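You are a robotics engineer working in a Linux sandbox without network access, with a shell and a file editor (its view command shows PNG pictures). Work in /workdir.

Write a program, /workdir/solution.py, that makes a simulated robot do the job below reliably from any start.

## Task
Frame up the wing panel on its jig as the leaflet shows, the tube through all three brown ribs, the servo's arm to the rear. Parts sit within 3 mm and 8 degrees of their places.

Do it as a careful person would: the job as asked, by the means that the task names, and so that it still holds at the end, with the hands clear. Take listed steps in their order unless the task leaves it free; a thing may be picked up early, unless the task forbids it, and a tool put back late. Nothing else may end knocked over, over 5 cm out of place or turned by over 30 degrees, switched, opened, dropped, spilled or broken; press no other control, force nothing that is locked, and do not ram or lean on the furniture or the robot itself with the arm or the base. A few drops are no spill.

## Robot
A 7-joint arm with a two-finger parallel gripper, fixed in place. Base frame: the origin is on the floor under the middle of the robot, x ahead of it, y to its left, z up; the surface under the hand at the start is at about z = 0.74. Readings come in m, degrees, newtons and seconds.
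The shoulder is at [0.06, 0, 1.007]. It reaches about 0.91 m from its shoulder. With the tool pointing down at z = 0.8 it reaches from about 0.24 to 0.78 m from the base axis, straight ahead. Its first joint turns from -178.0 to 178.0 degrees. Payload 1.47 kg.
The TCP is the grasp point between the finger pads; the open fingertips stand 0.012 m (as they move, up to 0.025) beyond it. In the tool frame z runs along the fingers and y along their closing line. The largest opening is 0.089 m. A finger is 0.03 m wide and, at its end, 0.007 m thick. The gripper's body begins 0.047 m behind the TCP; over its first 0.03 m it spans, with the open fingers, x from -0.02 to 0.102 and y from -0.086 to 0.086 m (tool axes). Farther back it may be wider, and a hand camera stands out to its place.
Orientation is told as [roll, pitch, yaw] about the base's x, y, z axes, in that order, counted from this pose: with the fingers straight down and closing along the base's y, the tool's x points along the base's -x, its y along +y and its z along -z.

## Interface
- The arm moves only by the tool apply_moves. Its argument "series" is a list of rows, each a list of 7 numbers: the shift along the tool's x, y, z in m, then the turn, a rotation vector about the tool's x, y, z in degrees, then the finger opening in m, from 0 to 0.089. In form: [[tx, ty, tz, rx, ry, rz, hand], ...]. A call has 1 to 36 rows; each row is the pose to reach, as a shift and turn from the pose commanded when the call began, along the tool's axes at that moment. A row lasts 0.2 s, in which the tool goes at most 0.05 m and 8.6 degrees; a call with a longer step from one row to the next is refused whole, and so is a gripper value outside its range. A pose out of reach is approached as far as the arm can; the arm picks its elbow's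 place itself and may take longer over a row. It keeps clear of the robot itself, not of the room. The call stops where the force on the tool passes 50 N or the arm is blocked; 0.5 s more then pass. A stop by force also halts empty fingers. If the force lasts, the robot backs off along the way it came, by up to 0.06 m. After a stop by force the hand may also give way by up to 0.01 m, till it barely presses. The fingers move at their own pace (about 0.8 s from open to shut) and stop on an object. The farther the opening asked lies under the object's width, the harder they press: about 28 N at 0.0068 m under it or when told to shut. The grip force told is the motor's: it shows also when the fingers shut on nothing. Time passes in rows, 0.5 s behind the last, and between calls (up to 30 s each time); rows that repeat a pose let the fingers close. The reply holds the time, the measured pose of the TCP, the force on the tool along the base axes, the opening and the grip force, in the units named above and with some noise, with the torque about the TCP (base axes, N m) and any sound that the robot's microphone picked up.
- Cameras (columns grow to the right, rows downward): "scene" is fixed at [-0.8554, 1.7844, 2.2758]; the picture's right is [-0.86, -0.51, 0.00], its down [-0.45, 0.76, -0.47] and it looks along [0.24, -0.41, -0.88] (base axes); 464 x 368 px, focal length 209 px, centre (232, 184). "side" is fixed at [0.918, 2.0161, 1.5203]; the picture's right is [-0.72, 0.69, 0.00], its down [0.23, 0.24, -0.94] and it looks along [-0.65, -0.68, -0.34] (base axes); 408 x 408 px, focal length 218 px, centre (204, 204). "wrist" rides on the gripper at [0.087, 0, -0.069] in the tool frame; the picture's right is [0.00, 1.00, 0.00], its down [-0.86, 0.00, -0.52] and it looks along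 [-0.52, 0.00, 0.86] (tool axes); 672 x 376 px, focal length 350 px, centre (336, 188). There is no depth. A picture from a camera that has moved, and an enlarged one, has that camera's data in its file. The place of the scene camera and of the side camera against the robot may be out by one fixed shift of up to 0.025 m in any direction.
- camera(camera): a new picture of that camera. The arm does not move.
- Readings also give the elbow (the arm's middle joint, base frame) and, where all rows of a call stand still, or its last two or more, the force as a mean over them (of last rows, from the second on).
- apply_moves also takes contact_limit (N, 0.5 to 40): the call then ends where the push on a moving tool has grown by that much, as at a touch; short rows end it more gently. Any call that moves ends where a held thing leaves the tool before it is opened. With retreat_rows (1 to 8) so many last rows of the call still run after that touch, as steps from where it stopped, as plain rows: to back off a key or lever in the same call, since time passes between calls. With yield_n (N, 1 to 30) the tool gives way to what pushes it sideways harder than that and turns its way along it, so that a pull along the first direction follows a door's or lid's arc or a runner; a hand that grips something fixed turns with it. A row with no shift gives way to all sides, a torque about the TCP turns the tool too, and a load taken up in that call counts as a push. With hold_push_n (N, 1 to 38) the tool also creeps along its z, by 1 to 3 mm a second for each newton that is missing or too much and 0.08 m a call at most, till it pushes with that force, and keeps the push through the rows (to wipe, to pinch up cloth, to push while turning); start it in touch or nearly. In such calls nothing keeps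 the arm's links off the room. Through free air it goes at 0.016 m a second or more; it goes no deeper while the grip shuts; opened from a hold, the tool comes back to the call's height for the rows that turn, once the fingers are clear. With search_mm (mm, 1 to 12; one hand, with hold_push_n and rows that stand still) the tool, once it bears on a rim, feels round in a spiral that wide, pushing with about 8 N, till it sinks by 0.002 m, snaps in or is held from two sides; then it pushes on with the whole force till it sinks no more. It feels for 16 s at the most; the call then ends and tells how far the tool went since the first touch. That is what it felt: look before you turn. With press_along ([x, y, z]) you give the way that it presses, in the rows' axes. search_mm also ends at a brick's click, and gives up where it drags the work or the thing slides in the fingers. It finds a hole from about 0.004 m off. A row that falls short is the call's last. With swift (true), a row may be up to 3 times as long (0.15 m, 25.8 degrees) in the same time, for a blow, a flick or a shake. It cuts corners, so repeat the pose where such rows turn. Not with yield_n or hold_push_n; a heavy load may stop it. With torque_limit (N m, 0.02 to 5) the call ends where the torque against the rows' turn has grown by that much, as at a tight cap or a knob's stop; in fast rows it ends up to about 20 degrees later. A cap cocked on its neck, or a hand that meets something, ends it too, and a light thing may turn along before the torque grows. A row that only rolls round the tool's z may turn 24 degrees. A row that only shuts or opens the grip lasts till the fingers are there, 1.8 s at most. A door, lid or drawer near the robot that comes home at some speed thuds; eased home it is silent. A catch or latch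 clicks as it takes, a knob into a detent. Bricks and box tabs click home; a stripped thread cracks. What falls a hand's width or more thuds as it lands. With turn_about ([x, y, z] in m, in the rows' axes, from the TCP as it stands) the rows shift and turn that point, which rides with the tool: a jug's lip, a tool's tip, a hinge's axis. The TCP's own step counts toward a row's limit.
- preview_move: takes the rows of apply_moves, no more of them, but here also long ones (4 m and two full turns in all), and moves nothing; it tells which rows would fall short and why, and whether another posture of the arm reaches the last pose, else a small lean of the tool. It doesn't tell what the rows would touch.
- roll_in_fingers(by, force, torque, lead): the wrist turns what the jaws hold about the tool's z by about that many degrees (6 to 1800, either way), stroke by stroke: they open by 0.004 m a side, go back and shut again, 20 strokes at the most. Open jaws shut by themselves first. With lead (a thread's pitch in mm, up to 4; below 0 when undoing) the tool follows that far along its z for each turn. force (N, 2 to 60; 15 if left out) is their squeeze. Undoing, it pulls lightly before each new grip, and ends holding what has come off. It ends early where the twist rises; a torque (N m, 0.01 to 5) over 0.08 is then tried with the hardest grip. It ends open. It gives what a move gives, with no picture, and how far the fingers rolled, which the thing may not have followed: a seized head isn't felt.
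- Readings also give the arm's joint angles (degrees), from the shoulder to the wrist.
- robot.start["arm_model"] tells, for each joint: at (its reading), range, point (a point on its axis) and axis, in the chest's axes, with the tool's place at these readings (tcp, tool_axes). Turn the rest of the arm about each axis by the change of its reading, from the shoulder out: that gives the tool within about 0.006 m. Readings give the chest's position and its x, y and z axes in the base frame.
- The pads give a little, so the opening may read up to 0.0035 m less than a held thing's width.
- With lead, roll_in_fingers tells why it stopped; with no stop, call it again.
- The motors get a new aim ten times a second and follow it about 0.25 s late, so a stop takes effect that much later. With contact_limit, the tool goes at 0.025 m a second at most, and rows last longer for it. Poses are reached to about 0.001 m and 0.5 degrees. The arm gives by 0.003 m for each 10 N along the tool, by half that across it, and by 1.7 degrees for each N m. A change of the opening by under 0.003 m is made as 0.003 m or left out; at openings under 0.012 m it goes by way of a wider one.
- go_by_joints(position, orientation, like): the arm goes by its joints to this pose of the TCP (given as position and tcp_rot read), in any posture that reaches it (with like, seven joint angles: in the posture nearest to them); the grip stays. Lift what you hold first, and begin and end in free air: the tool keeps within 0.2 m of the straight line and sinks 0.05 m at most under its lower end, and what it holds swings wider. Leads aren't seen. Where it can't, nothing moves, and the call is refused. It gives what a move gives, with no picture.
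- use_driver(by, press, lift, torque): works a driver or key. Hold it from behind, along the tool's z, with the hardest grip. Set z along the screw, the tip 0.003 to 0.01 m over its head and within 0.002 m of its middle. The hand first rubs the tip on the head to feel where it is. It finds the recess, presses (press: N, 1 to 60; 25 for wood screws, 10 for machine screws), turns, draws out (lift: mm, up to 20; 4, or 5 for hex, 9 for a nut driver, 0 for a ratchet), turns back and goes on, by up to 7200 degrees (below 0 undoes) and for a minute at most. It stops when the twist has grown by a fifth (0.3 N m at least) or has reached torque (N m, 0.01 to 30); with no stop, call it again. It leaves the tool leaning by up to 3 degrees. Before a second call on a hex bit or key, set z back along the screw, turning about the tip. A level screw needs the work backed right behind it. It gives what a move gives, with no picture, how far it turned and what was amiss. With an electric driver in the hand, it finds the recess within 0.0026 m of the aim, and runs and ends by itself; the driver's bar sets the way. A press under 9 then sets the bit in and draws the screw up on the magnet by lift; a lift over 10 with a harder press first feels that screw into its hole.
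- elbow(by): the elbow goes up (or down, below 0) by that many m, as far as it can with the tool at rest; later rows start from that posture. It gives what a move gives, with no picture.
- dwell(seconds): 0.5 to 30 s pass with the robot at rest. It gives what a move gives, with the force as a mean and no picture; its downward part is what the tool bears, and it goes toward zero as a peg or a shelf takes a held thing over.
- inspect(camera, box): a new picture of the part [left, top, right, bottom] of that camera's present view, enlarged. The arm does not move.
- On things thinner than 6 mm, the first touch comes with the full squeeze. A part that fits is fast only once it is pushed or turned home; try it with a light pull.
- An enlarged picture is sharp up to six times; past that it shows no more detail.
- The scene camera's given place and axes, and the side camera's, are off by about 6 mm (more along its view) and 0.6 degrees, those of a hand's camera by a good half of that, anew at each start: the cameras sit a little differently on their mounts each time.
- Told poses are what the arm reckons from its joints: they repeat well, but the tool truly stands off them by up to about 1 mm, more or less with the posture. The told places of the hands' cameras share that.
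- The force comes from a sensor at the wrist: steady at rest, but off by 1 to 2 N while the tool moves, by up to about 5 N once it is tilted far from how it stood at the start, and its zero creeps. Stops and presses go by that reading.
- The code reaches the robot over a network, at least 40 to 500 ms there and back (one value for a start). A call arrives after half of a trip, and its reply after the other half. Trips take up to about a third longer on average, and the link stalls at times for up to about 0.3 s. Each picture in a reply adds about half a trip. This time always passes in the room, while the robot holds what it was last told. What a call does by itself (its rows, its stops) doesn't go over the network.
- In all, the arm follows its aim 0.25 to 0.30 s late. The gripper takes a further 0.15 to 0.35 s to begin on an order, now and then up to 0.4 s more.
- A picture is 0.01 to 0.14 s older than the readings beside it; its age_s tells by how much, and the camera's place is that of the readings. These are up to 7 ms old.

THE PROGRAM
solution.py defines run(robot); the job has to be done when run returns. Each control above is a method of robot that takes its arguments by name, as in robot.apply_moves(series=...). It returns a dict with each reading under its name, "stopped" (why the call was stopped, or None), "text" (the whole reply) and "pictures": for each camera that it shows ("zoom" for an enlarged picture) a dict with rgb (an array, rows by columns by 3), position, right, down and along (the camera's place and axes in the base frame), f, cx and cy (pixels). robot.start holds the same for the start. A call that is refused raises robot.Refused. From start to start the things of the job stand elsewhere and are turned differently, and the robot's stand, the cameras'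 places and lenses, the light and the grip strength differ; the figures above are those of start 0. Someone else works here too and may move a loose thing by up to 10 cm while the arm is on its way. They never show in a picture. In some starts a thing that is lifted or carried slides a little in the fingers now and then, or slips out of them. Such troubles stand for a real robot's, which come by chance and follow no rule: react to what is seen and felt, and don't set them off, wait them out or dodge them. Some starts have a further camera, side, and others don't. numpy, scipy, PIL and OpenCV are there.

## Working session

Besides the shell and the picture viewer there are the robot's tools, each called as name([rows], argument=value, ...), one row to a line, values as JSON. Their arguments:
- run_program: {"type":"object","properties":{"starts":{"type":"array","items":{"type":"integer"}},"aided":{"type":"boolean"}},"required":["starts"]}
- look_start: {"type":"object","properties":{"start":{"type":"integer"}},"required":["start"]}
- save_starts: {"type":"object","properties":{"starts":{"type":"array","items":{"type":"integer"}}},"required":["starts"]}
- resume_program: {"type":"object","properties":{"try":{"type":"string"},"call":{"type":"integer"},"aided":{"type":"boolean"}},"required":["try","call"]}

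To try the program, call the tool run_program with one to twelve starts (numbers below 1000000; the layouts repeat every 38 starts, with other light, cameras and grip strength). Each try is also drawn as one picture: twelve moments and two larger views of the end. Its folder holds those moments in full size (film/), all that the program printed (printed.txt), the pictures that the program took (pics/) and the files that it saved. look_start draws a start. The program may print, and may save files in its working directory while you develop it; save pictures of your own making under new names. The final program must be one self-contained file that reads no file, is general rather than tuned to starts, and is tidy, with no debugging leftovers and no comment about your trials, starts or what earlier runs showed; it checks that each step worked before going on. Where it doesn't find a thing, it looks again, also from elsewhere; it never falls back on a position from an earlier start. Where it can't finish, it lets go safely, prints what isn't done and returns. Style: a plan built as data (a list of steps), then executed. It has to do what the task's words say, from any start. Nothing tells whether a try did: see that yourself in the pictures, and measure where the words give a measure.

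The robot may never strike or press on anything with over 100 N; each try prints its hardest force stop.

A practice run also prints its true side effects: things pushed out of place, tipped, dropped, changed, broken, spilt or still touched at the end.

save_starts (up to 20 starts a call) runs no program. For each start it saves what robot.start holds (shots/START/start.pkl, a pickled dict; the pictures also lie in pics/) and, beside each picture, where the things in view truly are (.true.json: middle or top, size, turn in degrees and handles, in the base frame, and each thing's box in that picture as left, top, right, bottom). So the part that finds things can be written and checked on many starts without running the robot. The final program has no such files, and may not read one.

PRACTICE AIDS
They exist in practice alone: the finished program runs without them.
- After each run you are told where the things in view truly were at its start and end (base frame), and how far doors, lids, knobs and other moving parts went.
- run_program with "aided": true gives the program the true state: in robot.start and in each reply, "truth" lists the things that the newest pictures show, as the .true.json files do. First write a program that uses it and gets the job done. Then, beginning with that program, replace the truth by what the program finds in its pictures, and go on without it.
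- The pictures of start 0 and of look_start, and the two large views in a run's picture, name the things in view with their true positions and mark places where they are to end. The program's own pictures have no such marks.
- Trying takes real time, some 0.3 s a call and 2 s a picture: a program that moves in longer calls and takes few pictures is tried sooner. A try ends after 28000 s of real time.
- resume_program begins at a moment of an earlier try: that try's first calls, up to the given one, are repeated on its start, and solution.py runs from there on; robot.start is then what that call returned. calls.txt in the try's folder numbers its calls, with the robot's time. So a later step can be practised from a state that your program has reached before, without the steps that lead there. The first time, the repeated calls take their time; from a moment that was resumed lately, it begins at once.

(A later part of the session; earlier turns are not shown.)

```bash
cd /workdir/dev; cat src/10_geom.py src/20_shapes.py; cat t12.py; cat trace.py; cat dbg.py; cat build.sh
```

```text
"""Frames up the wing panel on its jig.

Lengths are in mm, angles in degrees, poses are 4 x 4 matrices. The jig's frame has its origin
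in the middle of the jig's top, x towards the trailing edge, y towards the root and z up.
"""
from collections import Counter
from contextlib import suppress
from dataclasses import dataclass, replace
from itertools import product

import cv2
import numpy as np
from numpy.linalg import inv, norm
from scipy.spatial import ConvexHull
from scipy.spatial.transform import Rotation


class Trouble(Exception):
    """Something did not work out."""


# ---------------------------------------------------------------- poses

def frame(axes, origin):
    pose = np.eye(4)
    pose[:3, :3], pose[:3, 3] = axes, origin
    return pose


def at(x=0.0, y=0.0, z=0.0, yaw=0.0, pitch=0.0, roll=0.0):
    return frame(Rotation.from_euler("xyz", [roll, pitch, yaw], degrees=True).as_matrix(), [x, y, z])


def twist(step):
    """The pose of a shift and a rotation vector."""
    return frame(Rotation.from_rotvec(step[3:6], degrees=True).as_matrix(), step[:3])


def gap(a, b):
    """The shift and rotation vector that lead from pose a to pose b, in a's axes."""
    step = inv(a) @ b
    return np.r_[step[:3, 3], Rotation.from_matrix(step[:3, :3]).as_rotvec(degrees=True)]


def apply(pose, points):
    return np.asarray(points, float) @ pose[:3, :3].T + pose[:3, 3]


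def unit(vectors):
    return vectors / np.maximum(norm(vectors, axis=-1, keepdims=True), 1e-9)


def heading(pose):
    return np.degrees(np.arctan2(pose[1, 0], pose[0, 0]))


def roll_of(pose):
    return np.degrees(np.arctan2(pose[2, 1], pose[2, 2]))


def unrolled(pose, about=(0, 0, 0)):
    """This pose, turned round its x axis through a point of its own till its y axis is level."""
    return pose @ at(*about, roll=-roll_of(pose)) @ inv(at(*about))


def wrap(angle):
    return (angle + 180) % 360 - 180


DOWN = at(roll=180)  # the fingers point down, the camera is on the +x side


# ---------------------------------------------------------------- shapes

def box(xs, ys, zs):
    return np.array([(x, y, z) for x in xs for y in ys for z in zs], float)


def plate(outline, half=1.5):
    """An x-z outline, thickened along y."""
    return np.array([(x, y, z) for x, z in outline for y in (-half, half)], float)


def bar(section, half=172):
    """A y-z section, drawn out along x."""
    return np.array([(x, y, z) for y, z in section for x in (-half, half)], float)


def circle(a, b, radius, corners=24):
    turns = np.linspace(0, 2 * np.pi, corners, endpoint=False)
    return np.c_[a + radius * np.cos(turns), b + radius * np.sin(turns)]


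def post(outline, low, high):
    """An x-y outline, drawn out along z."""
    return np.array([(x, y, z) for x, y in outline for z in (low, high)], float)


def dots(a, b, step):
    """Points spread along the segment from a to b, and its direction at each."""
    a, b = np.asarray(a, float), np.asarray(b, float)
    length = norm(b - a)
    count = max(int(length / step), 3 if length > 2.5 else 1)
    return a + np.outer((np.arange(count) + 0.5) / count, b - a), np.tile(unit(b - a), (count, 1))


class Solid:
    """A union of convex pieces that rays can be cast against."""

    def __init__(self, paint, pieces):
        faces = [np.unique(ConvexHull(piece).equations.round(5), axis=0) for piece in pieces]
        most = max(map(len, faces))
        self.faces = np.array([np.resize(planes, (most, 4)) for planes in faces])
        self.paint, self.pieces, self.hull = paint, pieces, self

    def hit(self, eye, points, swell=0.0):
        """Where the ray from eye through each point first enters: 1 at the point, inf for a miss."""
        slope = self.faces[..., :3] @ (points - eye).T
        height = (self.faces[..., :3] @ eye + self.faces[..., 3] - swell)[..., None]
        crossing = -height / np.where(abs(slope) < 1e-9, 1e-9, slope)
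        enter = np.where(slope <= -1e-9, crossing, 0).max(1)
        leave = np.where(slope > -1e-9, crossing, np.inf).min(1)
        return np.where(enter < leave, enter, np.inf).min(0)

    def contains(self, points):
        return (self.faces[..., :3] @ points.T + self.faces[..., 3:] < 0).all(1).any(0)


class Shape(Solid):
    """A part's solid with points along its edges, and trims in other paints. Its origin is under its middle."""

    def __init__(self, paint, pieces, trims=()):
        super().__init__(paint, pieces)
        self.coats, self.corners = [self, *trims], np.vstack(pieces)
        self.hull, self.size = Solid(paint, [self.corners]), np.ptp(self.corners, axis=0)
        self.middle = self.corners.min(0) + self.size / 2
        rows = []
        for piece in pieces:
            hull = ConvexHull(piece)
            for i, neighbours in enumerate(hull.neighbors):
                for k, j in enumerate(neighbours):
                    one, two = hull.equations[i, :3], hull.equations[j, :3]
                    if i < j and one @ two < 0.9999:
                        points, along = dots(*piece[np.delete(hull.simplices[i], k)], 2.5)
                        rows.append(np.c_[points, along, np.tile(np.r_[one, two], (len(points), 1))])
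        self.edges = np.vstack(rows).reshape(-1, 4, 3)

    def turned(self, **angles):
        """The pose in which it is turned about its middle."""
        return at(*self.middle, **angles) @ at(*-self.middle)

    def skin(self, count, dice):
        """Random points on the hull, with their normals."""
        hull = ConvexHull(self.corners)
        triangles = self.corners[hull.simplices]
        areas = norm(np.cross(triangles[:, 1] - triangles[:, 0], triangles[:, 2] - triangles[:, 0]), axis=1)
        picks = np.searchsorted(np.cumsum(areas) / areas.sum(), (np.arange(count) + 0.5) / count)
        return np.einsum("nk,nki->ni", dice.dirichlet((1, 1, 1), count), triangles[picks]), hull.equations[picks, :3]

    def outline(self, eye):
        """Points of the silhouette seen from eye, with their edge's and their outward direction."""
        points, along, one, two = self.edges.transpose(1, 0, 2)
        sight = eye - points
        rim = (one * sight).sum(1) * (two * sight).sum(1) < 0
        points, along, normal = points[rim], along[rim], (one + two)[rim]
        out = unit(np.cross(along, sight[rim]))
        out *= np.sign((out * normal).sum(1))[:, None]
        free = np.isinf(self.hit(eye, points + 0.15 * out)) & np.isinf(self.hit(eye, points + 0.8 * out))
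        return points[free], along[free], out[free]

    def creases(self, eye):
        """Points of the sharp edges between two faces that are both seen from eye."""
        points, along, one, two = self.edges.transpose(1, 0, 2)
        sight = unit(eye - points)
        sharp = (np.minimum((one * sight).sum(1), (two * sight).sum(1)) > 0.15) & ((one * two).sum(1) < 0.5)
        for face, other in ((one, two), (two, one)):
            sharp[sharp] = self.hit(eye, (points + 0.1 * face - 0.5 * other)[sharp]) > 1
        return points[sharp], along[sharp], (one - two)[sharp]


def rib_shape():
    return Shape("wood", [plate(outline) for outline in (
        [(-62, 0), (-62, 14), (-54, 20), (-44, 23.5), (-37, 24.4), (-36.2, 23.4), (-36.2, 0)],
        [(-36.2, 0), (-36.2, 19), (-33.75, 19), (-33.75, 0)],
        [(-33.75, 8.2), (-33.75, 19), (-30.25, 19), (-30.25, 8.2)],
        [(-30.25, 0), (-30.25, 19), (-27.8, 19), (-27.8, 0)],
        [(-27.8, 0), (-27.8, 24), (-27, 25), (-16, 24.8), (4, 22.5), (24, 19), (36.25, 15.7), (36.25, 0)],
        [(36.25, 6.2), (36.25, 15.7), (39.75, 14.8), (39.75, 6.2)],
        [(39.75, 0), (39.75, 14.8), (62, 9), (62, 0)])])


def spar_shape(height):
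    """A comb: a rail with teeth between the slots for the ribs."""
    stops = np.r_[-173.75, STATIONS, 173.75]
    teeth = [(a + 1.75, b - 1.75) for a, b in zip(stops, stops[1:])]
    return Shape("wood", [box((-172, 172), (-1.5, 1.5), (0, height / 2))] + [
        plate([(a, height / 2), (a, height - 1), (a + (a > -172), height),
               (b - (b < 172), height), (b, height - 1), (b, height / 2)]) for a, b in teeth])


STATIONS = np.arange(160, -161, -40)  # the ribs' places along the span, from the root on
BAY = (-1, -60, 0)                    # the middle of the yellow patch
MAT, TABLE_TOP = -12, -21             # the heights of the mat that the kit stands on, and of the table

RIB, TALL_SPAR, LOW_SPAR = rib_shape(), spar_shape(16), spar_shape(12)
TOP_SPAR = Shape("black", [box((-172, 172), (-4, 4), (0, 6))])
LEADING_EDGE = Shape("wood", [bar([(5.5, 0), (5.5, 14), (0, 12.2), (-4, 8.6), (-5.5, 5), (-5.3, 1.5), (-4, 0)])])
TRAILING_EDGE = Shape("wood", [bar([(-13, 0), (-13, 9), (13, 2.5), (13, 0)])])
TUBE = Shape("black", [bar(circle(0, 4, 4), 75)])
PLATES = RIB, TALL_SPAR, LOW_SPAR  # they stand on an edge, and can fall flat
BARS = {TUBE: [0], TOP_SPAR: [0, 90], LEADING_EDGE: [0, -90, 138],  # their outlines barely tell their roll,
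        TRAILING_EDGE: [0, -15, 15, -30, 30, -90, 194]}             # and these are the ones that they may have
MOUNT = Shape("yellow", [box((-31.3, 31.3), (-17.5, 17.5), (0, 3)), box((21.6, 27.2), (-5.8, 5.8), (3, 20))]
              + [box((-17.2, 16.2), (6.6 * side, 10.5 * side), (3, 12)) for side in (-1, 1)]
              + [box(xs, (-6.6, 6.6), (3, 12)) for xs in ((-17.2, -12.7), (11.7, 16.2))])
SERVO = Shape("black", [box((-11.4, 11.4), (-5.8, 5.8), (0, 23.5)), box((-15.9, 15.9), (-5.7, 5.7), (10.5, 12)),
                        post(circle(6, 0, 5.3, 12), 23.5, 27.7)],
              [Shape("white", [post([(x, y * side) for x, y in ((2.2, 1.7), (3.7, 3), (21, 2.1), (22.2, 1))
                                     for side in (-1, 1)], 28.1, 30)]),
               *[Shape("orange", [box((-9.1, 9.1), (5.9 * side, 6.1 * side), (12.3, 20.7))]) for side in (-1, 1)]])


def jig_lines():
    """The thin white lines of the plan on the jig."""
    lines = [((x, -170), (x, 170)) for x in (-76.9, 83.9)]
    lines += [((x, y - 35), (x, y - 5)) for x in (-66.15, -37.9, -34.2, 32.05, 36.05, 58.05) for y in STATIONS[:-1]]
    lines += [((a, y + side), (b, y + side)) for y in STATIONS[3:] for side in (-1.87, 1.87)
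              for a, b in ((-63, -41), (-31, 29), (39, 55))]
    lines += [((a, y), (b, y)) for y in (-171.7, 172) for a, b in ((-75, -68), (60, 82))]
    return [np.vstack(rows) for rows in zip(*[dots((*a, 0), (*b, 0), 4) for a, b in lines])]


def jig_borders():
    """The borders of the jig's blue: points, their directions, and the way out of the blue."""
    borders = [((-88, 190), (100, 190)), ((100, 190), (100, -190)), ((100, -190), (-100, -190)),
               ((-100, -190), (-100, 118)), ((-90, 122), (-90, 188)),
               ((-31, -76.2), (29.4, -76.2)), ((29.4, -76.2), (29.4, -43.8)),
               ((29.4, -43.8), (-31, -43.8)), ((-31, -43.8), (-31, -76.2))]
    borders += [((-60 * side - 4, y + 2.2 * side), (60 * side - 4, y + 2.2 * side))[::-1]
                for y in STATIONS[:3] for side in (-1, 1)]
    points, along = [np.vstack(rows) for rows in zip(*[dots((*a, 0), (*b, 0), 4) for a, b in borders])]
    return points, along, np.cross([0, 0, 1], along)


def blocks(spots, length, width, zs):
    return [box((x - length / 2, x + length / 2), (y - width / 2, y + width / 2), zs) for x, y in spots]


def rack_blocks(racks, xs):
    """The pairs of blocks between which a rib or spar stands in each of these racks."""
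    return blocks([(x + along, y + side) for x, y in racks for along in xs for side in (-4.5, 4.5)], 11, 5, (MAT, -2))


RIB_RACKS = [(-109, 227), (56, 264), (-109, 264), (56, 301), (-109, 301), (56, 338), (-109, 338), (56, 375),
             (-109, 375)]
SPAR_RACKS = [(-20, -226), (-20, -260)]
JIG_LINES, JIG_BORDERS = jig_lines(), jig_borders()
JIG_FITTINGS = Solid("wood", [
    *blocks(product((-36, 34), (-171.5, 171.5)), 18, 15, (0, 10)),
    *blocks([*product((-80.5, 87.5), (-145, -60, 60, 145)), *product((-71.5, 67.5), (-175.5, 175.5))], 6, 6, (0, 9))])
PATCH = Solid("yellow", blocks([BAY[:2]], 60.5, 32.5, (-0.1, 0)))
FIXTURES = [  # all that the kit has besides its parts, in the jig's frame
    JIG_FITTINGS,
    PATCH,
    Solid("blue", blocks([(0, 0)], 200, 380, (MAT, 0))),
    Solid("green", blocks([(-22, 0)], 356, 800, (TABLE_TOP, MAT))),
    Solid("wood", [*PATCH.pieces, *blocks([(-95, 155)], 10, 70, (-0.1, 0)),
                   *blocks(product([-4], STATIONS[:3]), 124, 4.4, (-0.1, 0))]),
    Solid("wood", [*rack_blocks(RIB_RACKS, (-49, 21)), *rack_blocks(SPAR_RACKS, (-100, 100)),
                   *blocks(product((-129, 88), [-336]), 8, 112, (MAT, -2)),
                   *blocks(product((-157.5, -142.5), (70, 150)), 7, 8, (MAT, 2)),
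                   *blocks(product((-105.5, 105.5), (-155, 155)), 10, 30, (MAT, -2)),
                   *blocks(product([-14], (-195.5, 195.5)), 30, 10, (MAT, -2))])]


def finger_length(opening):
    """How far the fingertips stand beyond the TCP."""
    return np.interp(opening, (0, 12, 26, 40, 60, 89), (23.7, 24.65, 24.8, 23.7, 20.65, 11.8))


def fingers(opening):
    """What the fingers hide, in the tool's frame."""
    tip, inner = finger_length(opening), opening / 2
    return Solid(None, [box(xs, (side * inner, side * (inner + thick)), (-60, tip - back)) for side in (-1, 1)
                        for xs, thick, back in (((-15, 15), 7.5, 0), ((-15, 15), 15, 12), ((-20, 20), 45, 26))])


def test(robot):
    import os,re
    plan=make_plan();steps=[a for _,_,a in plan if a]
    b=Builder(robot,[a[0] for a in steps])
    mode=int(re.findall(r'\d+',os.getcwd())[-1]) if 0 else MODES.get(round(robot.start['position'][0],4),int(robot.start['position'][0]*1e4)%6)
    print('mode',mode,os.getcwd())
    b.find_jig();b.calibrate()
    for p,_ in steps[:2]: pass
    TE,LE,TS=steps[-3:]
    def tell(p):
        r=b.arm.robot.camera(camera='wrist');t=truth(r,p.name,apply(b.jig@b.lying[p],(0,0,0)))
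        if t: print('TRUE',p.name,apply(inv(b.jig),np.array(t['centre'])*1000),t['yaw'],t['tilt'])
    def put(p,spot,room=7):
        b.take(p,b.locate(p));b.set_down(p,spot);b.let_go(p,room)
    def inst(s):
        try: b.install(*s);print('OK',s[0].name)
        except Trouble as t: print('FAILED',s[0].name,t)
        tell(s[0])
    if mode in(0,1):
        p=TE[0];b.take(p,b.locate(p));b.set_down(p,at(y=14)@p.home)
        b.let_go(p,3)
        if mode==0: b.drag(p,b.jig@b.lying[p],0,15)
        else:
            b.take(p,b.locate(p));b.carry(p,b.jig@at(-20,-309,0));b.arm.move(b.jig@at(-20,-309,22)@inv(b.held),pace=4);b.lying[p]=at(-20,-309,0);b.held=None;b.arm.grip(40)
        b.let_go(p);tell(p);inst(TE)
    elif mode in(2,3):
        inst(TE);p=LE[0]
        for way in ((19,-19) if mode==2 else (-19,19)):
            pose=b.locate(p)
            if b.error(p)<20: put(p,p.home);pose=b.locate(p)
            b.drag(p,pose,-8*np.sign(way),way);b.let_go(p);tell(p);inst(LE)
    elif mode==4:
        put(TE[0],at(0,0,0,-90));inst(TE)
        p=LE[0];put(p,at(y=12)@p.home,3);b.drag(p,b.jig@b.lying[p],0,0);b.let_go(p);tell(p);inst(LE)
    else:
        inst(TE);inst(LE);p=TS[0]
        for way in (11,-11):
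            b.drag(p,b.locate(p),-4*np.sign(way),way);b.let_go(p);tell(p)
            pose=b.locate(p);b.take(p,pose);print('width',b.arm.width)
            if b.arm.width<6.8: b.lay(p)
            b.let_go(p);pose=b.locate(p);tell(p);b.take(p,pose);print('width',b.arm.width);b.let_go(p)
    b.withdraw()
MODES={0.4518:5}


import sys,traceback
LAST={};CAP=3600
def jp(T):
    T=inv(LAST['b'].jig)@T;return np.r_[T[:3,3],Rotation.from_matrix(T[:3,:3]).as_euler('xyz',degrees=True)]
def instrument(robot,save=False):
    def wrapc(f):
        def g(**k):
            r=f(**k);LAST['r']=r;LAST['n']=LAST.get('n',0)+1;return r
        return g
    robot.camera=wrapc(robot.camera)
    G=globals()
    fs=G['fit_shape'];fj=G['fit_jig']
    def caller():
        f=sys._getframe(2)
        while f.f_code.co_name.startswith(('<','best_fit')): f=f.f_back
        return f.f_code.co_name
    def fit_shape(views,shape,guess,*a,**k):
        f=fs(views,shape,guess,*a,**k);who=caller()
        if who=='search':
            if f.share>.4: print(f'   fit[{who}] {f.share:.2f} {f.count}',jp(f.pose))
        else:
            print(f'   fit[{who}] n{LAST["n"]} {f.share:.2f} {f.count}',gap(guess,f.pose),tr(shape,f.pose))
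            if save or f.share<.62:
                for i,v in enumerate(views): overlay(f"v{LAST['n']:03d}_{who}_{i}",v,f,[(shape,f.pose)])
        return f
    def fit_jig(views,guess,*a,**k):
        f=fj(views,guess,*a,**k);who=caller()
        if who=='sight': print(f'   jig[{who}] {f.share:.2f} {f.count}',gap(guess,f.pose))
        return f
    G['fit_shape']=fit_shape;G['fit_jig']=fit_jig
    rows=Arm.rows
    def rows2(self,steps,**o):
        ok=False
        if time.time()-LAST['t0']>CAP: raise SystemError('time cap')
        try:
            ok=rows(self,steps,**o)
            return ok
        finally:
            if (not ok or sys._getframe(1).f_code.co_name=='nudge' or o) and LAST['b'].jig is not None:
                B=LAST['b'];T=self.pose@at(z=finger_length(self.width)) if B.held is None else self.pose@B.held
                print('   ','tips' if B.held is None else 'part','c' if o else ' ',jp(T)[:3],'F',self.load-self.zero,'w %.1f'%self.width,(self.reply['stopped'] or '')[:60])
    Arm.rows=rows2
    JL=open('joints.txt','w',buffering=1);rd=Arm.read
    def read2(self,reply):
        rd(self,reply)
        if hasattr(self,'shoulder'):
            f=sys._getframe(1);names=[]
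            while f and len(names)<6: names.append(f.f_code.co_name);f=f.f_back
            names=[n for n in names if n not in('order','rows','rows2','move','go','g')]
            print('%.1f'%reply['time'],self.pose[:3,3].round(),'hd %.0f'%heading(self.pose),'b %.0f'%self.bearing(self.pose),np.round(reply['joint angles']),np.round(np.array(reply['elbow'])*1000),*names,file=JL)
    Arm.read=read2
    def spy(name,after):
        f=getattr(Builder,name)
        def g(self,*a,**k):
            r=f(self,*a,**k);after(self,r,*a);return r
        setattr(Builder,name,g)
    init=Builder.__init__
    def init2(self,*a):
        LAST['b']=self;init(self,*a)
    Builder.__init__=init2
    spy('calibrate',lambda b,r:print('JIG',sh(b.jig),sh(b.eye.mounting),b.eye.balance))
    spy('sort_ribs',lambda b,r:print('BROWN',[b.lying[p][:2,3] for p in b.lying if 'brown' in p.name]))
    spy('locate',lambda b,r,p:print('   AT %s t %.0f err %.1f'%(p.name,b.arm.reply['time'],b.error(p)),jp(b.jig@b.lying[p]),gap(p.place,b.lying[p]) if b.error(p)<8 else ''))
    spy('grasp',lambda b,r,*a:print('   GRASP',a[0].holds[r[0]][:3,3],'yaw %.0f'%heading(a[0].holds[r[0]]),r[1:]))
    spy('sink',lambda b,r,*a:print('   SINK %.1f'%r))
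    spy('rub',lambda b,r,*a:print('   RUB',r))
    spy('install',lambda b,r,p,_:print('DONE',p.name,'t %.0f'%b.arm.reply['time'],'real %.0f'%(time.time()-LAST['t0'])))
    LAST['t0']=time.time()
def tr(shape,pose):
    nm={id(RIB):'rib',id(TALL_SPAR):'tall',id(LOW_SPAR):'low',id(TOP_SPAR):'top spar',id(LEADING_EDGE):'leading',id(TRAILING_EDGE):'trailing',id(TUBE):'tube',id(MOUNT):'mount',id(SERVO):'wing servo'}[id(shape)]
    c=np.vstack([x.corners for x in shape.coats]);mid=apply(pose,(c.min(0)+c.max(0))/2)
    t=truth(LAST['r'],nm,mid)
    return '' if not t else f"T-m {(np.array(t['centre'])*1000-mid).round(1)} yaw {t['yaw']} tilt {t['tilt']}"
class Tee:
    def __init__(s): s.f=open('log.txt','w',buffering=1);s.line=''
    def write(s,t):
        s.f.write(t);s.line+=t
        if s.line.endswith('\n'):
            if not s.line.startswith((' ','DONE','JIG','BROWN')): sys.__stdout__.write(s.line)
            s.line=''
    def flush(s): pass
run0=run
def run(robot):
    sys.stdout=Tee();instrument(robot)
    try: (globals().get('test') or run0)(robot)
    except Exception: print(traceback.format_exc())
    sys.stdout=sys.__stdout__


import pickle,time
np.set_printoptions(precision=2,suppress=True,linewidth=190)
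def sh(T): return gap(np.eye(4),T)
def overlay(name,view,found=None,shapes=()):
    im=np.clip(view.rgb,0,255).astype(np.uint8)[...,::-1].copy();k=2
    im=cv2.resize(im,None,fx=k,fy=k,interpolation=cv2.INTER_CUBIC)
    def dot(p,c):
        for x,y in p:
            if abs(x)<5000 and abs(y)<5000: cv2.circle(im,(int(round((x+.5)*k-.5)),int(round((y+.5)*k-.5))),1,c,-1)
    for shape,pose in shapes:
        pts=shape.outline(apply(inv(pose),view.pose[:3,3]))[0]
        dot(view.pixels(pts,pose),(255,0,255))
    if found:
        for m in found.matches:
            if m.view is view:
                ok=abs(m.misses(found.pose))<.45
                dot(m.spots[ok],(0,255,0));dot(m.spots[~ok],(0,0,255))
    cv2.imwrite(name+'.jpg',im,[1,88])
def truth(reply,name,near):
    best=None
    for t in (reply.get('truth') or []) if not isinstance(reply.get('truth'),dict) else reply['truth'].get('things',[]):
        if name in t['name']:
            d=norm(np.array(t['centre'])*1000-near)
            if best is None or d<best[0]: best=(d,t)
#!/bin/bash
# build.sh [tail]
cd /workdir/dev; cat src/*.py > main.py
if [ -n "$1" ]; then cat main.py "$@" > ../solution.py; else cp main.py ../solution.py; fi
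python3 -m py_compile ../solution.py && echo built
```

```bash
cd /workdir/dev; cat src/30_vision.py; cat off.py h4.py; ls ../runs | tail -20
```

```text
# ---------------------------------------------------------------- pictures

JIG_BLUE = np.array([88, 123, 168])
UNSEEN = 0.3  # how well a part fits where the picture cannot tell: 1 is on its paint, 0 far from it
PAINTS = {  # per paint: a measure that is higher on it than round it, the least step at its edge, its least value
    "wood": (lambda r, g, b: (r - b + 0.3 * (r - 90).clip(0)) / (r + b + 10), 0.12, 0.07),
    "yellow": (lambda r, g, b: np.clip((r - b) / (r + b + 10), 0.2, 1), 0.12, 0.5),
    "orange": (lambda r, g, b: (r - g) / (r + g + 10), 0.1, 0.18),
    "black": (lambda r, g, b: -np.log(np.sqrt((r - g) ** 2 + (g - b) ** 2) + 15), 0.25, -3.4),
    "white": (lambda r, g, b: np.log((2 * np.minimum(r, b) - np.maximum(r, b)).clip(0) + 30), 0.25, 4.8),
    "blue": (lambda r, g, b: (b - np.maximum(r, g)) / (b + np.maximum(r, g) + 10), 0.07, 0.05),
    "line": (lambda r, g, b: np.log(r + g + b + 30), 0.03, None),
    "shade": (lambda r, g, b: np.log(r + g + b + 30), 0.08, None),
}


class View:
    """A picture of the hand camera, with the place of the camera and of what hides things from it."""

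    def __init__(self, picture, balance, mounting):
        self.rgb = cv2.GaussianBlur(picture["rgb"].astype(np.float32), (0, 0), 0.6) * np.float32(balance)
        self.f, self.centre = picture["f"], np.array([picture["cx"], picture["cy"]]) - 0.5
        axes = Rotation.from_matrix(np.transpose([picture[k] for k in ("right", "down", "along")]))
        self.told = frame(axes.as_matrix(), np.array(picture["position"]) * 1000)
        self.pose = self.told @ mounting
        self.screens = []  # (solid, pose) of the fingers

    def channel(self, paint):
        return PAINTS[paint][0](*cv2.split(self.rgb))

    def shows(self, paint):
        return self.channel(paint) > PAINTS[paint][2]

    def covered(self, solids):
        """The mask of the pixels on or next to these (solid, pose)."""
        mask = np.zeros(self.rgb.shape[:2], np.uint8)
        for solid, pose in solids:
            for piece in solid.hull.pieces:
                corners = np.int32(self.pixels(piece, pose).round().clip(-9999, 9999))
                cv2.fillConvexPoly(mask, cv2.convexHull(corners), 1)
        return cv2.dilate(mask, np.ones((5, 5))) > 0

    def pixels(self, points, pose=np.eye(4)):
        """Where points given in the frame pose show; those behind the camera fall far outside."""
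        seen = apply(inv(self.pose) @ pose, points)
        return seen[..., :2] / np.maximum(seen[..., 2:], 1e-3) * self.f + self.centre

    def inside(self, pixels, margin=0):
        return ((pixels > margin) & (pixels < np.array(self.rgb.shape[1::-1]) - 1 - margin)).all(-1)

    def sample(self, image, points, pose=np.eye(4)):
        """What an image of this view holds where these points show. Its rim stands for all that is beyond."""
        spots = np.int32(self.pixels(points, pose).round().clip(0, np.array(image.shape[1::-1]) - 1))
        return image[spots[..., 1], spots[..., 0]]

    def ground(self, pixels, height):
        """The points at that height which show at these pixels."""
        rays = np.c_[(pixels - self.centre) / self.f, np.ones(len(pixels))] @ self.pose[:3, :3].T
        return self.pose[:3, 3] + rays * ((height - self.pose[2, 3]) / np.minimum(rays[:, 2], -1e-3))[:, None]

    def hit(self, solid, pose, points, swell=0.0):
        back = inv(pose)
        return solid.hit(apply(back, self.pose[:3, 3]), apply(back, points), swell)

    def clear(self, points, screens, swell=0.8):
        """Which points are in the picture and hidden neither by the fingers nor by these screens."""
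        free = self.inside(self.pixels(points), 3)
        for solid, pose in [*self.screens, *screens]:
            free[free] = self.hit(solid, pose, points[free], swell) > 1
        return free

    def trace(self, paint, pose, points, along, out, reach):
        """Looks across each point's edge, reach to either side, for the paint's border or a thin line."""
        spots = self.pixels(points, pose)
        tangent = unit(self.pixels(points + 0.1 * along, pose) - spots)
        normal = tangent[:, ::-1] * (-1, 1)
        if out is not None:
            normal *= np.sign(((self.pixels(points + 0.1 * out, pose) - spots) * normal).sum(1))[:, None]
        scale = self.f / apply(inv(self.pose) @ pose, points)[:, 2]
        span = max(reach * np.median(scale), 1.5)
        steps = np.arange(-np.ceil(span) - 4, np.ceil(span) + 4.1, 0.5)
        grid = np.float32(spots[:, None] + normal[:, None] * steps[:, None])
        colours = np.mean([cv2.remap(self.rgb, grid + np.float32(k * tangent[:, None]), None, cv2.INTER_CUBIC,
                                     borderMode=cv2.BORDER_REPLICATE) for k in (-1, 0, 1)], 0).clip(0)
        profile = PAINTS[paint][0](*np.moveaxis(colours, 2, 0))
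        before, middle, after = profile[:, :-12], profile[:, 6:-6], profile[:, 12:]
        if out is None:
            answer, strength = middle - (before + after) / 2, middle - np.maximum(before, after)
            merit = answer
        else:
            answer, strength = norm(colours[:, 4:-8] - colours[:, 8:-4], axis=2), before - after
            strength = abs(strength) if paint == "shade" else strength
            merit = np.sqrt(answer) * strength
        steps = steps[7:-7]
        left, peak, right = answer[:, :-2], answer[:, 1:-1], answer[:, 2:]
        good = (peak >= left) & (peak > right) & (strength[:, 1:-1] > PAINTS[paint][1])
        best = np.arange(len(points)), np.argmax(good * merit[:, 1:-1] * np.exp(-(steps / span) ** 2), 1)
        bend = np.minimum(left[best] - 2 * peak[best] + right[best], -1e-9)
        shift = steps[best[1]] + np.clip(0.25 * (left[best] - right[best]) / bend, -0.5, 0.5)
        found = good[best]
        return Match(self, points[found], (spots + normal * shift[:, None])[found], normal[found], scale[found],
                     len(points))


@dataclass
class Match:
    """Points of a model and the edges found for them in one view."""
    view: View
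    points: np.ndarray
    spots: np.ndarray
    normals: np.ndarray
    scales: np.ndarray
    sought: int

    def misses(self, pose):
        return ((self.view.pixels(self.points, pose) - self.spots) * self.normals).sum(1) / self.scales


def solve(misses, spread, start, width):
    """The step that makes the misses small, outliers aside, where it is expected within spread of zero."""
    step, stiffness = start.copy(), np.diag(1 / np.square(spread))
    for _ in range(5):
        miss = misses(step)
        slopes = np.transpose([(misses(step + 0.01 * nudge) - miss) / 0.01 for nudge in np.eye(len(step))])
        weighted = slopes.T / (1 + (miss / width) ** 2) / 0.3 ** 2
        step -= np.linalg.solve(weighted @ slopes + stiffness, weighted @ miss + stiffness @ step)
    return step


@dataclass
class Fit:
    """A fitted pose, the share of the model's visible points that lie on an edge there, and their number."""
    pose: np.ndarray
    share: float
    count: int
    matches: list


def fit(match, guess, spread, reaches, pivot=np.eye(4)):
    """Moves a model from guess onto the edges that match(pose, reach) finds; spread is in pivot's axes."""
    def posed(step):
        return guess @ pivot @ twist(step) @ inv(pivot)

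    step = np.zeros(6)
    for reach in reaches:
        matches = match(posed(step), reach)
        if sum(len(m.points) for m in matches) < 8:
            return Fit(guess, 0.0, 0, [])
        step = solve(lambda s: np.concatenate([m.misses(posed(s)) for m in matches]), spread, step, reach / 2.5)
    count = sum(np.sum(abs(m.misses(posed(step))) < 0.45) for m in matches)
    return Fit(posed(step), count / sum(m.sought for m in matches), int(count), matches)


def fit_shape(views, shape, guess, spread, reaches, others, pivot=np.eye(4)):
    """Fits a part by its edges. others are the (solid, pose) of all that may hide it or blend with it."""
    def trace(view, pose, reach, coat, paint, points, along, out):
        beside = apply(pose, points + 0.5 * out)
        free = view.clear(beside, []) & view.clear(apply(pose, points - 0.5 * out), [])
        for other, place in [*others, *[(other, pose) for other in shape.coats if other is not coat]]:
            depth = view.hit(other.hull, place, beside[free], 0.3)
            free[free] = np.isinf(depth) if other.paint == paint else depth > 0.985
        return [view.trace(paint, pose, points[free], along[free], out[free], reach)] if free.any() else []

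    def match(pose, reach):
        matches = []
        for view, coat in product(views, shape.coats):
            eye = apply(inv(pose), view.pose[:3, 3])
            matches += trace(view, pose, reach, coat, coat.paint, *coat.outline(eye))
            if coat.paint == "yellow":
                matches += trace(view, pose, reach, coat, "shade", *coat.creases(eye))
        return matches

    return fit(match, guess, spread, reaches, pivot)


def best_fit(views, shape, guesses, spread, others):
    """The best of the fits of a part that start from these guesses, or None if there are none."""
    fits = [fit_shape(views, shape, guess, spread, (4, 2, 1, 0.7), others, at(*shape.middle)) for guess in guesses]
    return max(fits, key=lambda found: found.count * found.share ** 2, default=None)


def slack(shape, shift, roll):
    """The spread of a part's pose whose ends may be off by shift."""
    turn = np.degrees(2 * shift / shape.size[0])
    return np.array([shift, shift, shift, roll, turn, turn])


def fit_jig(views, guess, others=(), rough=0):
    """Fits the jig by its printed lines and the borders of its blue. It may be rough mm off."""
    screens = [(shape.hull, place) for shape, place in others if shape not in FIXTURES]

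    def matcher(paint, points, along, out=None):
        def match(pose, reach):
            seen = [view.clear(apply(pose, points), [*screens, (JIG_FITTINGS, pose)]) for view in views]
            return [view.trace(paint, pose, points[free], along[free], None if out is None else out[free], reach)
                    for view, free in zip(views, seen) if free.any()]
        return match

    borders, lines = matcher("blue", *JIG_BORDERS), matcher("line", *JIG_LINES)
    if rough:
        guess = fit(borders, guess, (rough, rough, rough, 0.3, 0.3, 2), (rough, rough / 2, 2, 1.5)).pose
        return fit(lines, guess, (3, 3, 3, 1, 1, 1), (1.5, 1, 0.7, 0.7))
    return fit(lambda *place: lines(*place) + borders(*place), guess, (1, 1, 0.7, 0.05, 0.05, 0.2), (3, 1.5, 1, 0.7))


def blobs(mask):
    """The pixels of each connected patch of a mask, the largest first."""
    count, labels, stats, _ = cv2.connectedComponentsWithStats(np.uint8(mask))
    for label in sorted(range(1, count), key=lambda k: -stats[k, cv2.CC_STAT_AREA]):
        yield np.argwhere(labels == label)[:, ::-1]


def rectangle(points):
    """The middle, length, width and heading of the smallest rectangle round some points."""
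    middle, (a, b), angle = cv2.minAreaRect(np.float32(points[:, :2]))
    return np.array(middle), max(a, b), min(a, b), angle + 90 * (b > a)


def spot_jig(view, height):
    """The rough pose of the jig if the largest blue patch is all of it, and that patch's middle."""
    blue = view.shows("blue")
    patch = next(blobs(cv2.morphologyEx(np.uint8(blue), cv2.MORPH_CLOSE, np.ones((7, 7)))), ())
    if len(patch) < 1500:
        return None, None
    middle, length, width, angle = rectangle(view.ground(patch, height))
    if abs(length - 380) > 30 or abs(width - 200) > 20:
        return None, middle
    poses = [at(*middle, height, angle + turn) for turn in (90, -90)]
    return max(poses, key=lambda pose: view.sample(view.channel("wood"), BAY, pose)), middle


def clues(view, paint, jig, others):
    """The pixels of a paint that nothing known accounts for, and for each pixel how well a part would fit there."""
    x, y, _ = apply(inv(jig), view.ground(np.argwhere(view.rgb[..., 0] > -1)[:, ::-1], jig[2, 3] + MAT)).T
    off_mat = np.maximum(abs(x + 22) - 178, abs(y) - 400).reshape(view.rgb.shape[:2])
    blind = (off_mat > (-2 if paint == "wood" else 50)) | view.covered(
        [*view.screens, *[(other, place) for other, place in others if other.paint == paint and other is not PATCH]])
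    mask = cv2.morphologyEx(np.uint8(view.shows(paint) & ~blind), cv2.MORPH_OPEN, np.ones((3, 3)))
    nearness = 1 / (1 + cv2.distanceTransform(1 - mask, cv2.DIST_L2, 3) / 3)
    blind |= view.covered([(other, place) for other, place in others if other not in FIXTURES])
    return mask, np.pad(np.maximum(nearness, UNSEEN * blind)[1:-1, 1:-1], 1, constant_values=UNSEEN)


def lengthwise(views, shape, pose, jig, others):
    """The least shift along itself by which a long part covers as much of its paint and as little else as it can."""
    half, xs = int(shape.size[0] / 2), np.arange(-400, 401)
    ridge = np.outer(xs, (1, 0, 0)) + (0, 0, shape.size[2] - 1)
    votes = np.zeros(len(xs))
    for view in views:
        nearness = view.sample(clues(view, shape.paint, jig, others)[1], ridge, pose)
        votes += np.select([nearness > 0.55, abs(nearness - UNSEEN) > 1e-4], [1, -1])
    scores, shifts = np.convolve(np.sign(votes), np.ones(2 * half + 1), "valid"), xs[half:-half]
    return shifts[np.argmax(scores - 0.1 * abs(shifts))]


def roughness(views, shape, pose):
    """How much the colour changes along the line on which a spar at this pose has its slots."""
    line = apply(pose, [(x, 0, 0.75 * shape.size[2]) for x in range(-170, 171)])
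    profiles = [view.sample(view.rgb, line[view.clear(line, [])]) for view in views]
    return sum(norm(colours[4:] - colours[:-4], axis=1).sum() for colours in profiles)


def hunt(views, shape, jig, others):
    """Rough poses for a part that may lie anyhow in these views: random throws that climb onto its paint."""
    dice = np.random.default_rng(0)
    coats = [(*coat.skin(90 if coat is shape else 20, dice), [clues(view, coat.paint, jig, others) for view in views])
             for coat in shape.coats[:2]]
    patches = [(view, patch) for view, (mask, _) in zip(views, coats[0][2]) for patch in blobs(mask) if len(patch) > 40]

    def merit(turns, middles):
        total = 0
        for points, normals, maps in coats:
            places = (points - shape.middle) @ turns.transpose(0, 2, 1) + middles[:, None]
            for view, (_, nearness) in zip(views, maps):
                facing = np.einsum("ki,nji,nj->nk", normals, turns, view.pose[:3, 3] - middles).clip(1)
                total += np.average(view.sample(nearness, places), 1, facing)
            total -= 0.3 * (jig[2, 3] + TABLE_TOP - 2 - places[..., 2].min(1)).clip(0)
        return total

    def throw(roll):
        view, patch = patches[dice.integers(len(patches))]
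        a, b = view.ground(dice.choice(patch, 2), jig[2, 3] + dice.uniform(TABLE_TOP, 30))
        pose = at(*a, np.degrees(np.arctan2(*(b - a)[1::-1])), 0, roll)
        return pose[:3, :3], apply(pose, shape.middle - dice.choice(coats[0][0]))

    poses = []
    for roll in (0, 90, -90) if patches else ():
        turns, middles = map(np.array, zip(*[throw(roll) for _ in range(2000)]))
        merits = merit(turns, middles)
        for count in (150, 40, 12):
            keep = np.argsort(-merits)[:count]
            turns, middles, merits = turns[keep], middles[keep], merits[keep]
            for _ in range(40):
                steps = dice.normal(size=(count, 6)) * slack(shape, 4, 12) * (shape.size[0] / 30, 1, 1, 1, 1, 1)
                steps *= 10 ** dice.uniform(-1, 0, (count, 1))
                tried = (turns @ Rotation.from_rotvec(steps[:, 3:], degrees=True).as_matrix(),
                         middles + np.einsum("nij,nj->ni", turns, steps[:, :3]))
                gained = merit(*tried)
                better = gained > merits
                turns[better], middles[better], merits[better] = tried[0][better], tried[1][better], gained[better]
        poses += [frame(turns[k], middles[k]) @ at(yaw=flip) @ at(*-shape.middle)
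                  for k in np.argsort(-merits)[:6:2] for flip in (0, 180)]
    return poses
import json,glob,os,sys
from PIL import Image
exec(open('/workdir/dev/main.py').read());exec(open('/workdir/dev/dbg.py').read())
def pics(run,cam='wrist'):
    return sorted(glob.glob(f'/workdir/runs/{run}/pics/*_{cam}.png'),key=lambda f:int(os.path.basename(f).split('_')[0]))
def load(f):
    d=json.load(open(f[:-4]+'.json'));d['rgb']=np.array(Image.open(f).convert('RGB'));return d
import re
class Off:
    def __init__(s,run):
        s.run=run;s.files=pics(run)
        l=[l for l in open(f'/workdir/runs/{run}/log.txt') if l.startswith('JIG')][0]
        n=np.array([float(x) for x in re.findall(r'-?\d+\.?\d*',l)])
        s.jig,s.mounting,s.balance=twist(n[:6]),twist(n[6:12]),n[12:]
        s.seat=frame(Rotation.from_matrix(np.transpose([(0,1,0),(-0.857,0,-0.515),(-0.515,0,0.857)])).as_matrix(),(87,0,-69))
    def view(s,n,width=14):
        v=View(load(s.files[n]),s.balance,s.mounting);v.tool=v.told@inv(s.seat);v.screens=[(fingers(width),v.tool)];return v
def built(jig,upto):
    parts=[a[0] for _,_,a in make_plan() if a]
    o=[(f,jig) for f in FIXTURES]
    for p in parts:
        if p.name==upto: break
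        o+=[(c,jig@p.place) for c in p.shape.coats]
    return o
exec(open('/workdir/dev/off.py').read())
def P(x,y,z,r,p,w): return at(x,y,z,w,p,r)
o=Off('031_start324');oth=built(o.jig,'top spar')
for ns,pose in (((160,161,162,163),P(-17.75,-266.35,0.7,92.21,-0.7,-8.93)),((148,149,150,151),P(4.88,-269.97,1.33,92.22,-0.69,-8.94))):
    views=[o.view(n,12) for n in ns]
    for roll in (0,90):
        g=unrolled(o.jig@pose,TOP_SPAR.middle)@TOP_SPAR.turned(roll=roll)
        f=fit_shape(views,TOP_SPAR,g,slack(TOP_SPAR,2.5,0.01),(4,2,1,.7),oth,at(*TOP_SPAR.middle))
        print(ns,roll,'%.2f'%f.share,f.count,apply(inv(o.jig)@f.pose,TOP_SPAR.middle))
# upright spar in its rack
views=[o.view(n,12) for n in (135,136,137,138)]
for roll in (0,90):
    g=o.jig@at(-20,-294,-2)@TOP_SPAR.turned(roll=roll)
    f=fit_shape(views,TOP_SPAR,g,slack(TOP_SPAR,2.5,0.01),(4,2,1,.7),oth,at(*TOP_SPAR.middle))
    print(roll,'%.2f'%f.share,f.count,apply(inv(o.jig)@f.pose,TOP_SPAR.middle))
041_start352
042_start332
043_start353
043_start354
043_start355
043_start356
043_start357
043_start358
043_start359
043_start360
043_start361
043_start362
043_start363
043_start364
044_start0
044_start1
044_start2
044_start4
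044_start7
044_start9
```

```bash
cd /workdir/dev; cat src/40_arm.py; sed -n 338,362p src/50_job.py
```

```text
# ---------------------------------------------------------------- the arm and its camera

OPEN, SHUT = 89.0, 0.0
WRIST = (0, 0, -247)  # in the tool's frame
SHOULDER_REACH = 628  # how far from the shoulder the wrist's bend may go with the elbow still bent


class Arm:
    """Moves of the tool, in the base frame. Each starts from the measured pose."""

    def __init__(self, robot):
        self.robot, self.opening, self.zero = robot, OPEN, np.zeros(3)
        self.read(robot.start)
        self.shoulder = (np.array(robot.start["arm_model"]["point"][1]) + robot.start["chest position"]) * 1000

    def read(self, reply):
        self.reply = reply
        roll, pitch, yaw = reply["tcp_rot"]
        self.pose = at(*np.array(reply["position"]) * 1000, yaw, pitch, roll) @ at(pitch=180)
        self.width = reply["grip_width"] * 1000
        self.load = np.array(reply.get("mean force") or reply["contact_force"])

    def order(self, control, **arguments):
        try:
            self.read(control(**arguments))
        except self.robot.Refused as refusal:
            raise Trouble(f"the robot refused ({refusal})")

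    def tare(self):
        self.zero = self.load

    def push(self):
        """The force on the tool."""
        return self.load - self.zero

    def rows(self, steps, **options):
        """Runs steps (shift and rotation vector, in the tool's axes). Tells whether nothing stopped them."""
        series = [[*map(float, step[:3] / 1000), *map(float, step[3:]), self.opening / 1000] for step in steps]
        self.order(self.robot.apply_moves, series=series, **options)
        if self.opening == SHUT and self.width < 1.2:
            raise Trouble("it is not between the fingers")
        return not self.reply["stopped"]

    def move(self, goal, pace=35.0, turn=7.0, rest=1, **options):
        """Goes straight to goal, by pace mm or turn degrees a row. Tells whether it got there."""
        while True:
            start, way = self.pose, gap(self.pose, goal)
            count = int(max(norm(way[:3]) / pace, norm(way[3:]) / turn)) + 1
            steps = [way * k / count for k in range(1, min(count, 32) + 1)]
            if not self.rows(steps + steps[-1:] * rest, **options):
                return False
            if norm(gap(start @ twist(steps[-1]), self.pose)[:3]) > 10:
                return False
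            if count <= 32:
                return True

    def go(self, goal, **options):
        """A move through free air."""
        if not self.move(goal, **options):
            raise Trouble(f"the arm did not get through ({self.reply['stopped'] or 'out of reach'})")

    def rise(self, by, **options):
        self.go(at(z=by) @ self.pose, **options)

    def travel(self, goal, **options):
        """A longer move, with the wrist turning the way round that its last joint allows."""
        turn = self.bearing(goal) - self.bearing(self.pose) + self.reply["joint angles"][6] - self.wrist_turn(goal)
        if abs(turn) > 120:
            halfway = at(*(self.pose[:3, 3] + goal[:3, 3]) / 2, turn / 2)
            self.go(halfway @ frame(self.pose[:3, :3], 0), rest=0, **options)
        self.go(goal, **options)

    def nudge(self, shift):
        """Shifts the tool's aim a little, in the base's axes, and lets the force settle."""
        if not self.rows([np.r_[shift @ self.pose[:3, :3], 0, 0, 0]] * 3):
            raise Trouble(f"the arm was stopped ({self.reply['stopped']})")

    def relax(self):
        """Gives way to what pushes the tool, till it barely does."""
        for _ in range(6):
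            if norm(self.push()) > 2.5:
                self.nudge(self.push() * (0.3, 0.3, 0.45))

    def grip(self, opening):
        self.opening = float(opening)
        self.rows(np.zeros((1, 6)))

    def wait(self):
        self.order(self.robot.dwell, seconds=0.5)

    def reaches(self, pose):
        """Whether the tool can take this pose without stretching the arm out."""
        arm = apply(pose, WRIST) - self.shoulder
        along = arm @ pose[:3, 2]
        return np.hypot(along, norm(arm - along * pose[:3, 2]) - 76) < SHOULDER_REACH

    def within_reach(self, pose):
        """This pose, with the wrist leaning towards the shoulder as far as it has to."""
        hinge = at(*pose[:3, 3], yaw=self.bearing(pose))
        poses = [hinge @ at(pitch=-lean) @ inv(hinge) @ pose for lean in range(40)]
        return next(filter(self.reaches, poses), pose)

    def bearing(self, pose):
        x, y, _ = apply(pose, WRIST) - self.shoulder
        return np.degrees(np.arctan2(y, x))

    def wrist_turn(self, pose):
        """The last joint's angle at this pose, if the elbow stands upright."""
        return wrap(self.bearing(pose) - heading(pose))

    def twisted(self):
        """Whether the upper arm has rolled so far that the first joint may run out of travel."""
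        return abs(self.reply["joint angles"][2]) > 50

    def swing(self, goal):
        """Goes to goal by the joints, into the posture with the elbow upright. High over the table only."""
        roll, pitch, yaw = Rotation.from_matrix((goal @ at(pitch=180))[:3, :3]).as_euler("xyz", degrees=True)
        like = [self.bearing(goal), 10, 0, 110, 0, 60, np.clip(self.wrist_turn(goal), -170, 170)]
        self.order(self.robot.go_by_joints, position=[float(v) for v in goal[:3, 3] / 1000],
                   orientation=[float(roll), float(pitch), float(yaw)], like=[float(v) for v in like])
        if self.reply["stopped"]:
            raise Trouble(f"the arm was stopped ({self.reply['stopped']})")
        self.wait()


class Eye:
    """The hand camera, and how it really sits on the hand."""

    def __init__(self, arm):
        self.arm, self.balance, self.mounting = arm, np.ones(3), np.eye(4)
        self.seat = inv(arm.pose) @ View(arm.robot.start["pictures"]["wrist"], self.balance, self.mounting).told

    def view(self, picture):
        view = View(picture, self.balance, self.mounting)
        view.tool = view.told @ inv(self.seat)
        view.screens = [(fingers(self.arm.width), view.tool)]
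        return view

    def look(self):
        return self.view(self.arm.robot.camera(camera="wrist")["pictures"]["wrist"])

    def stance(self, target, distance, yaw, pitch=0.0, above=8.0):
        """The tool's pose from which target shows that far away, that many degrees over the picture's middle."""
        tool = at(yaw=yaw, pitch=pitch) @ DOWN
        camera = tool @ self.seat @ self.mounting @ at(roll=above)
        return at(*(np.asarray(target) - apply(camera, (0, 0, distance)))) @ tool



    # ---- putting parts in

    def sight(self, part):
        """Carries the held part to beside its place and sees both from there. Gives the place in the base frame."""
        aside = at(y=45 if part.shape is MOUNT else 15)
        self.carry(part, self.jig @ self.socket(part) @ aside)
        self.arm.wait()
        self.arm.tare()
        view, others = self.eye.look(), self.others(part)
        spread = (0.5 if part.loose else 0.01, 0.7, 0.01, 0.01, 0.01, 0.5)
        found = fit_shape([view], part.shape, view.tool @ self.held, spread, (2, 1, 0.7), others, part.holds[0])
        self.held = inv(view.tool) @ found.pose
        return fit_jig([view], self.jig, [*others, (part.shape, found.pose)]).pose @ self.socket(part)

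    def sink(self, part, pose):
        """Lowers the held part to pose, giving way sideways, till something bears it. Tells how high it stays."""
        arm, goal = self.arm, (pose @ inv(self.held))[:3, 3]
        for _ in range(40):
            left, push = goal - arm.pose[:3, 3], arm.push()
            if push[2] > min(part.press, 5 + 2 * (left[2] < -2)) or left[2] > 5:
                break
            aside = 0.15 * push[:2] if norm(push) > 1 else 0.6 * left[:2]
            arm.nudge((*aside, -2 if push[2] < 0.3 * part.press else -1.2))
        arm.relax()
```

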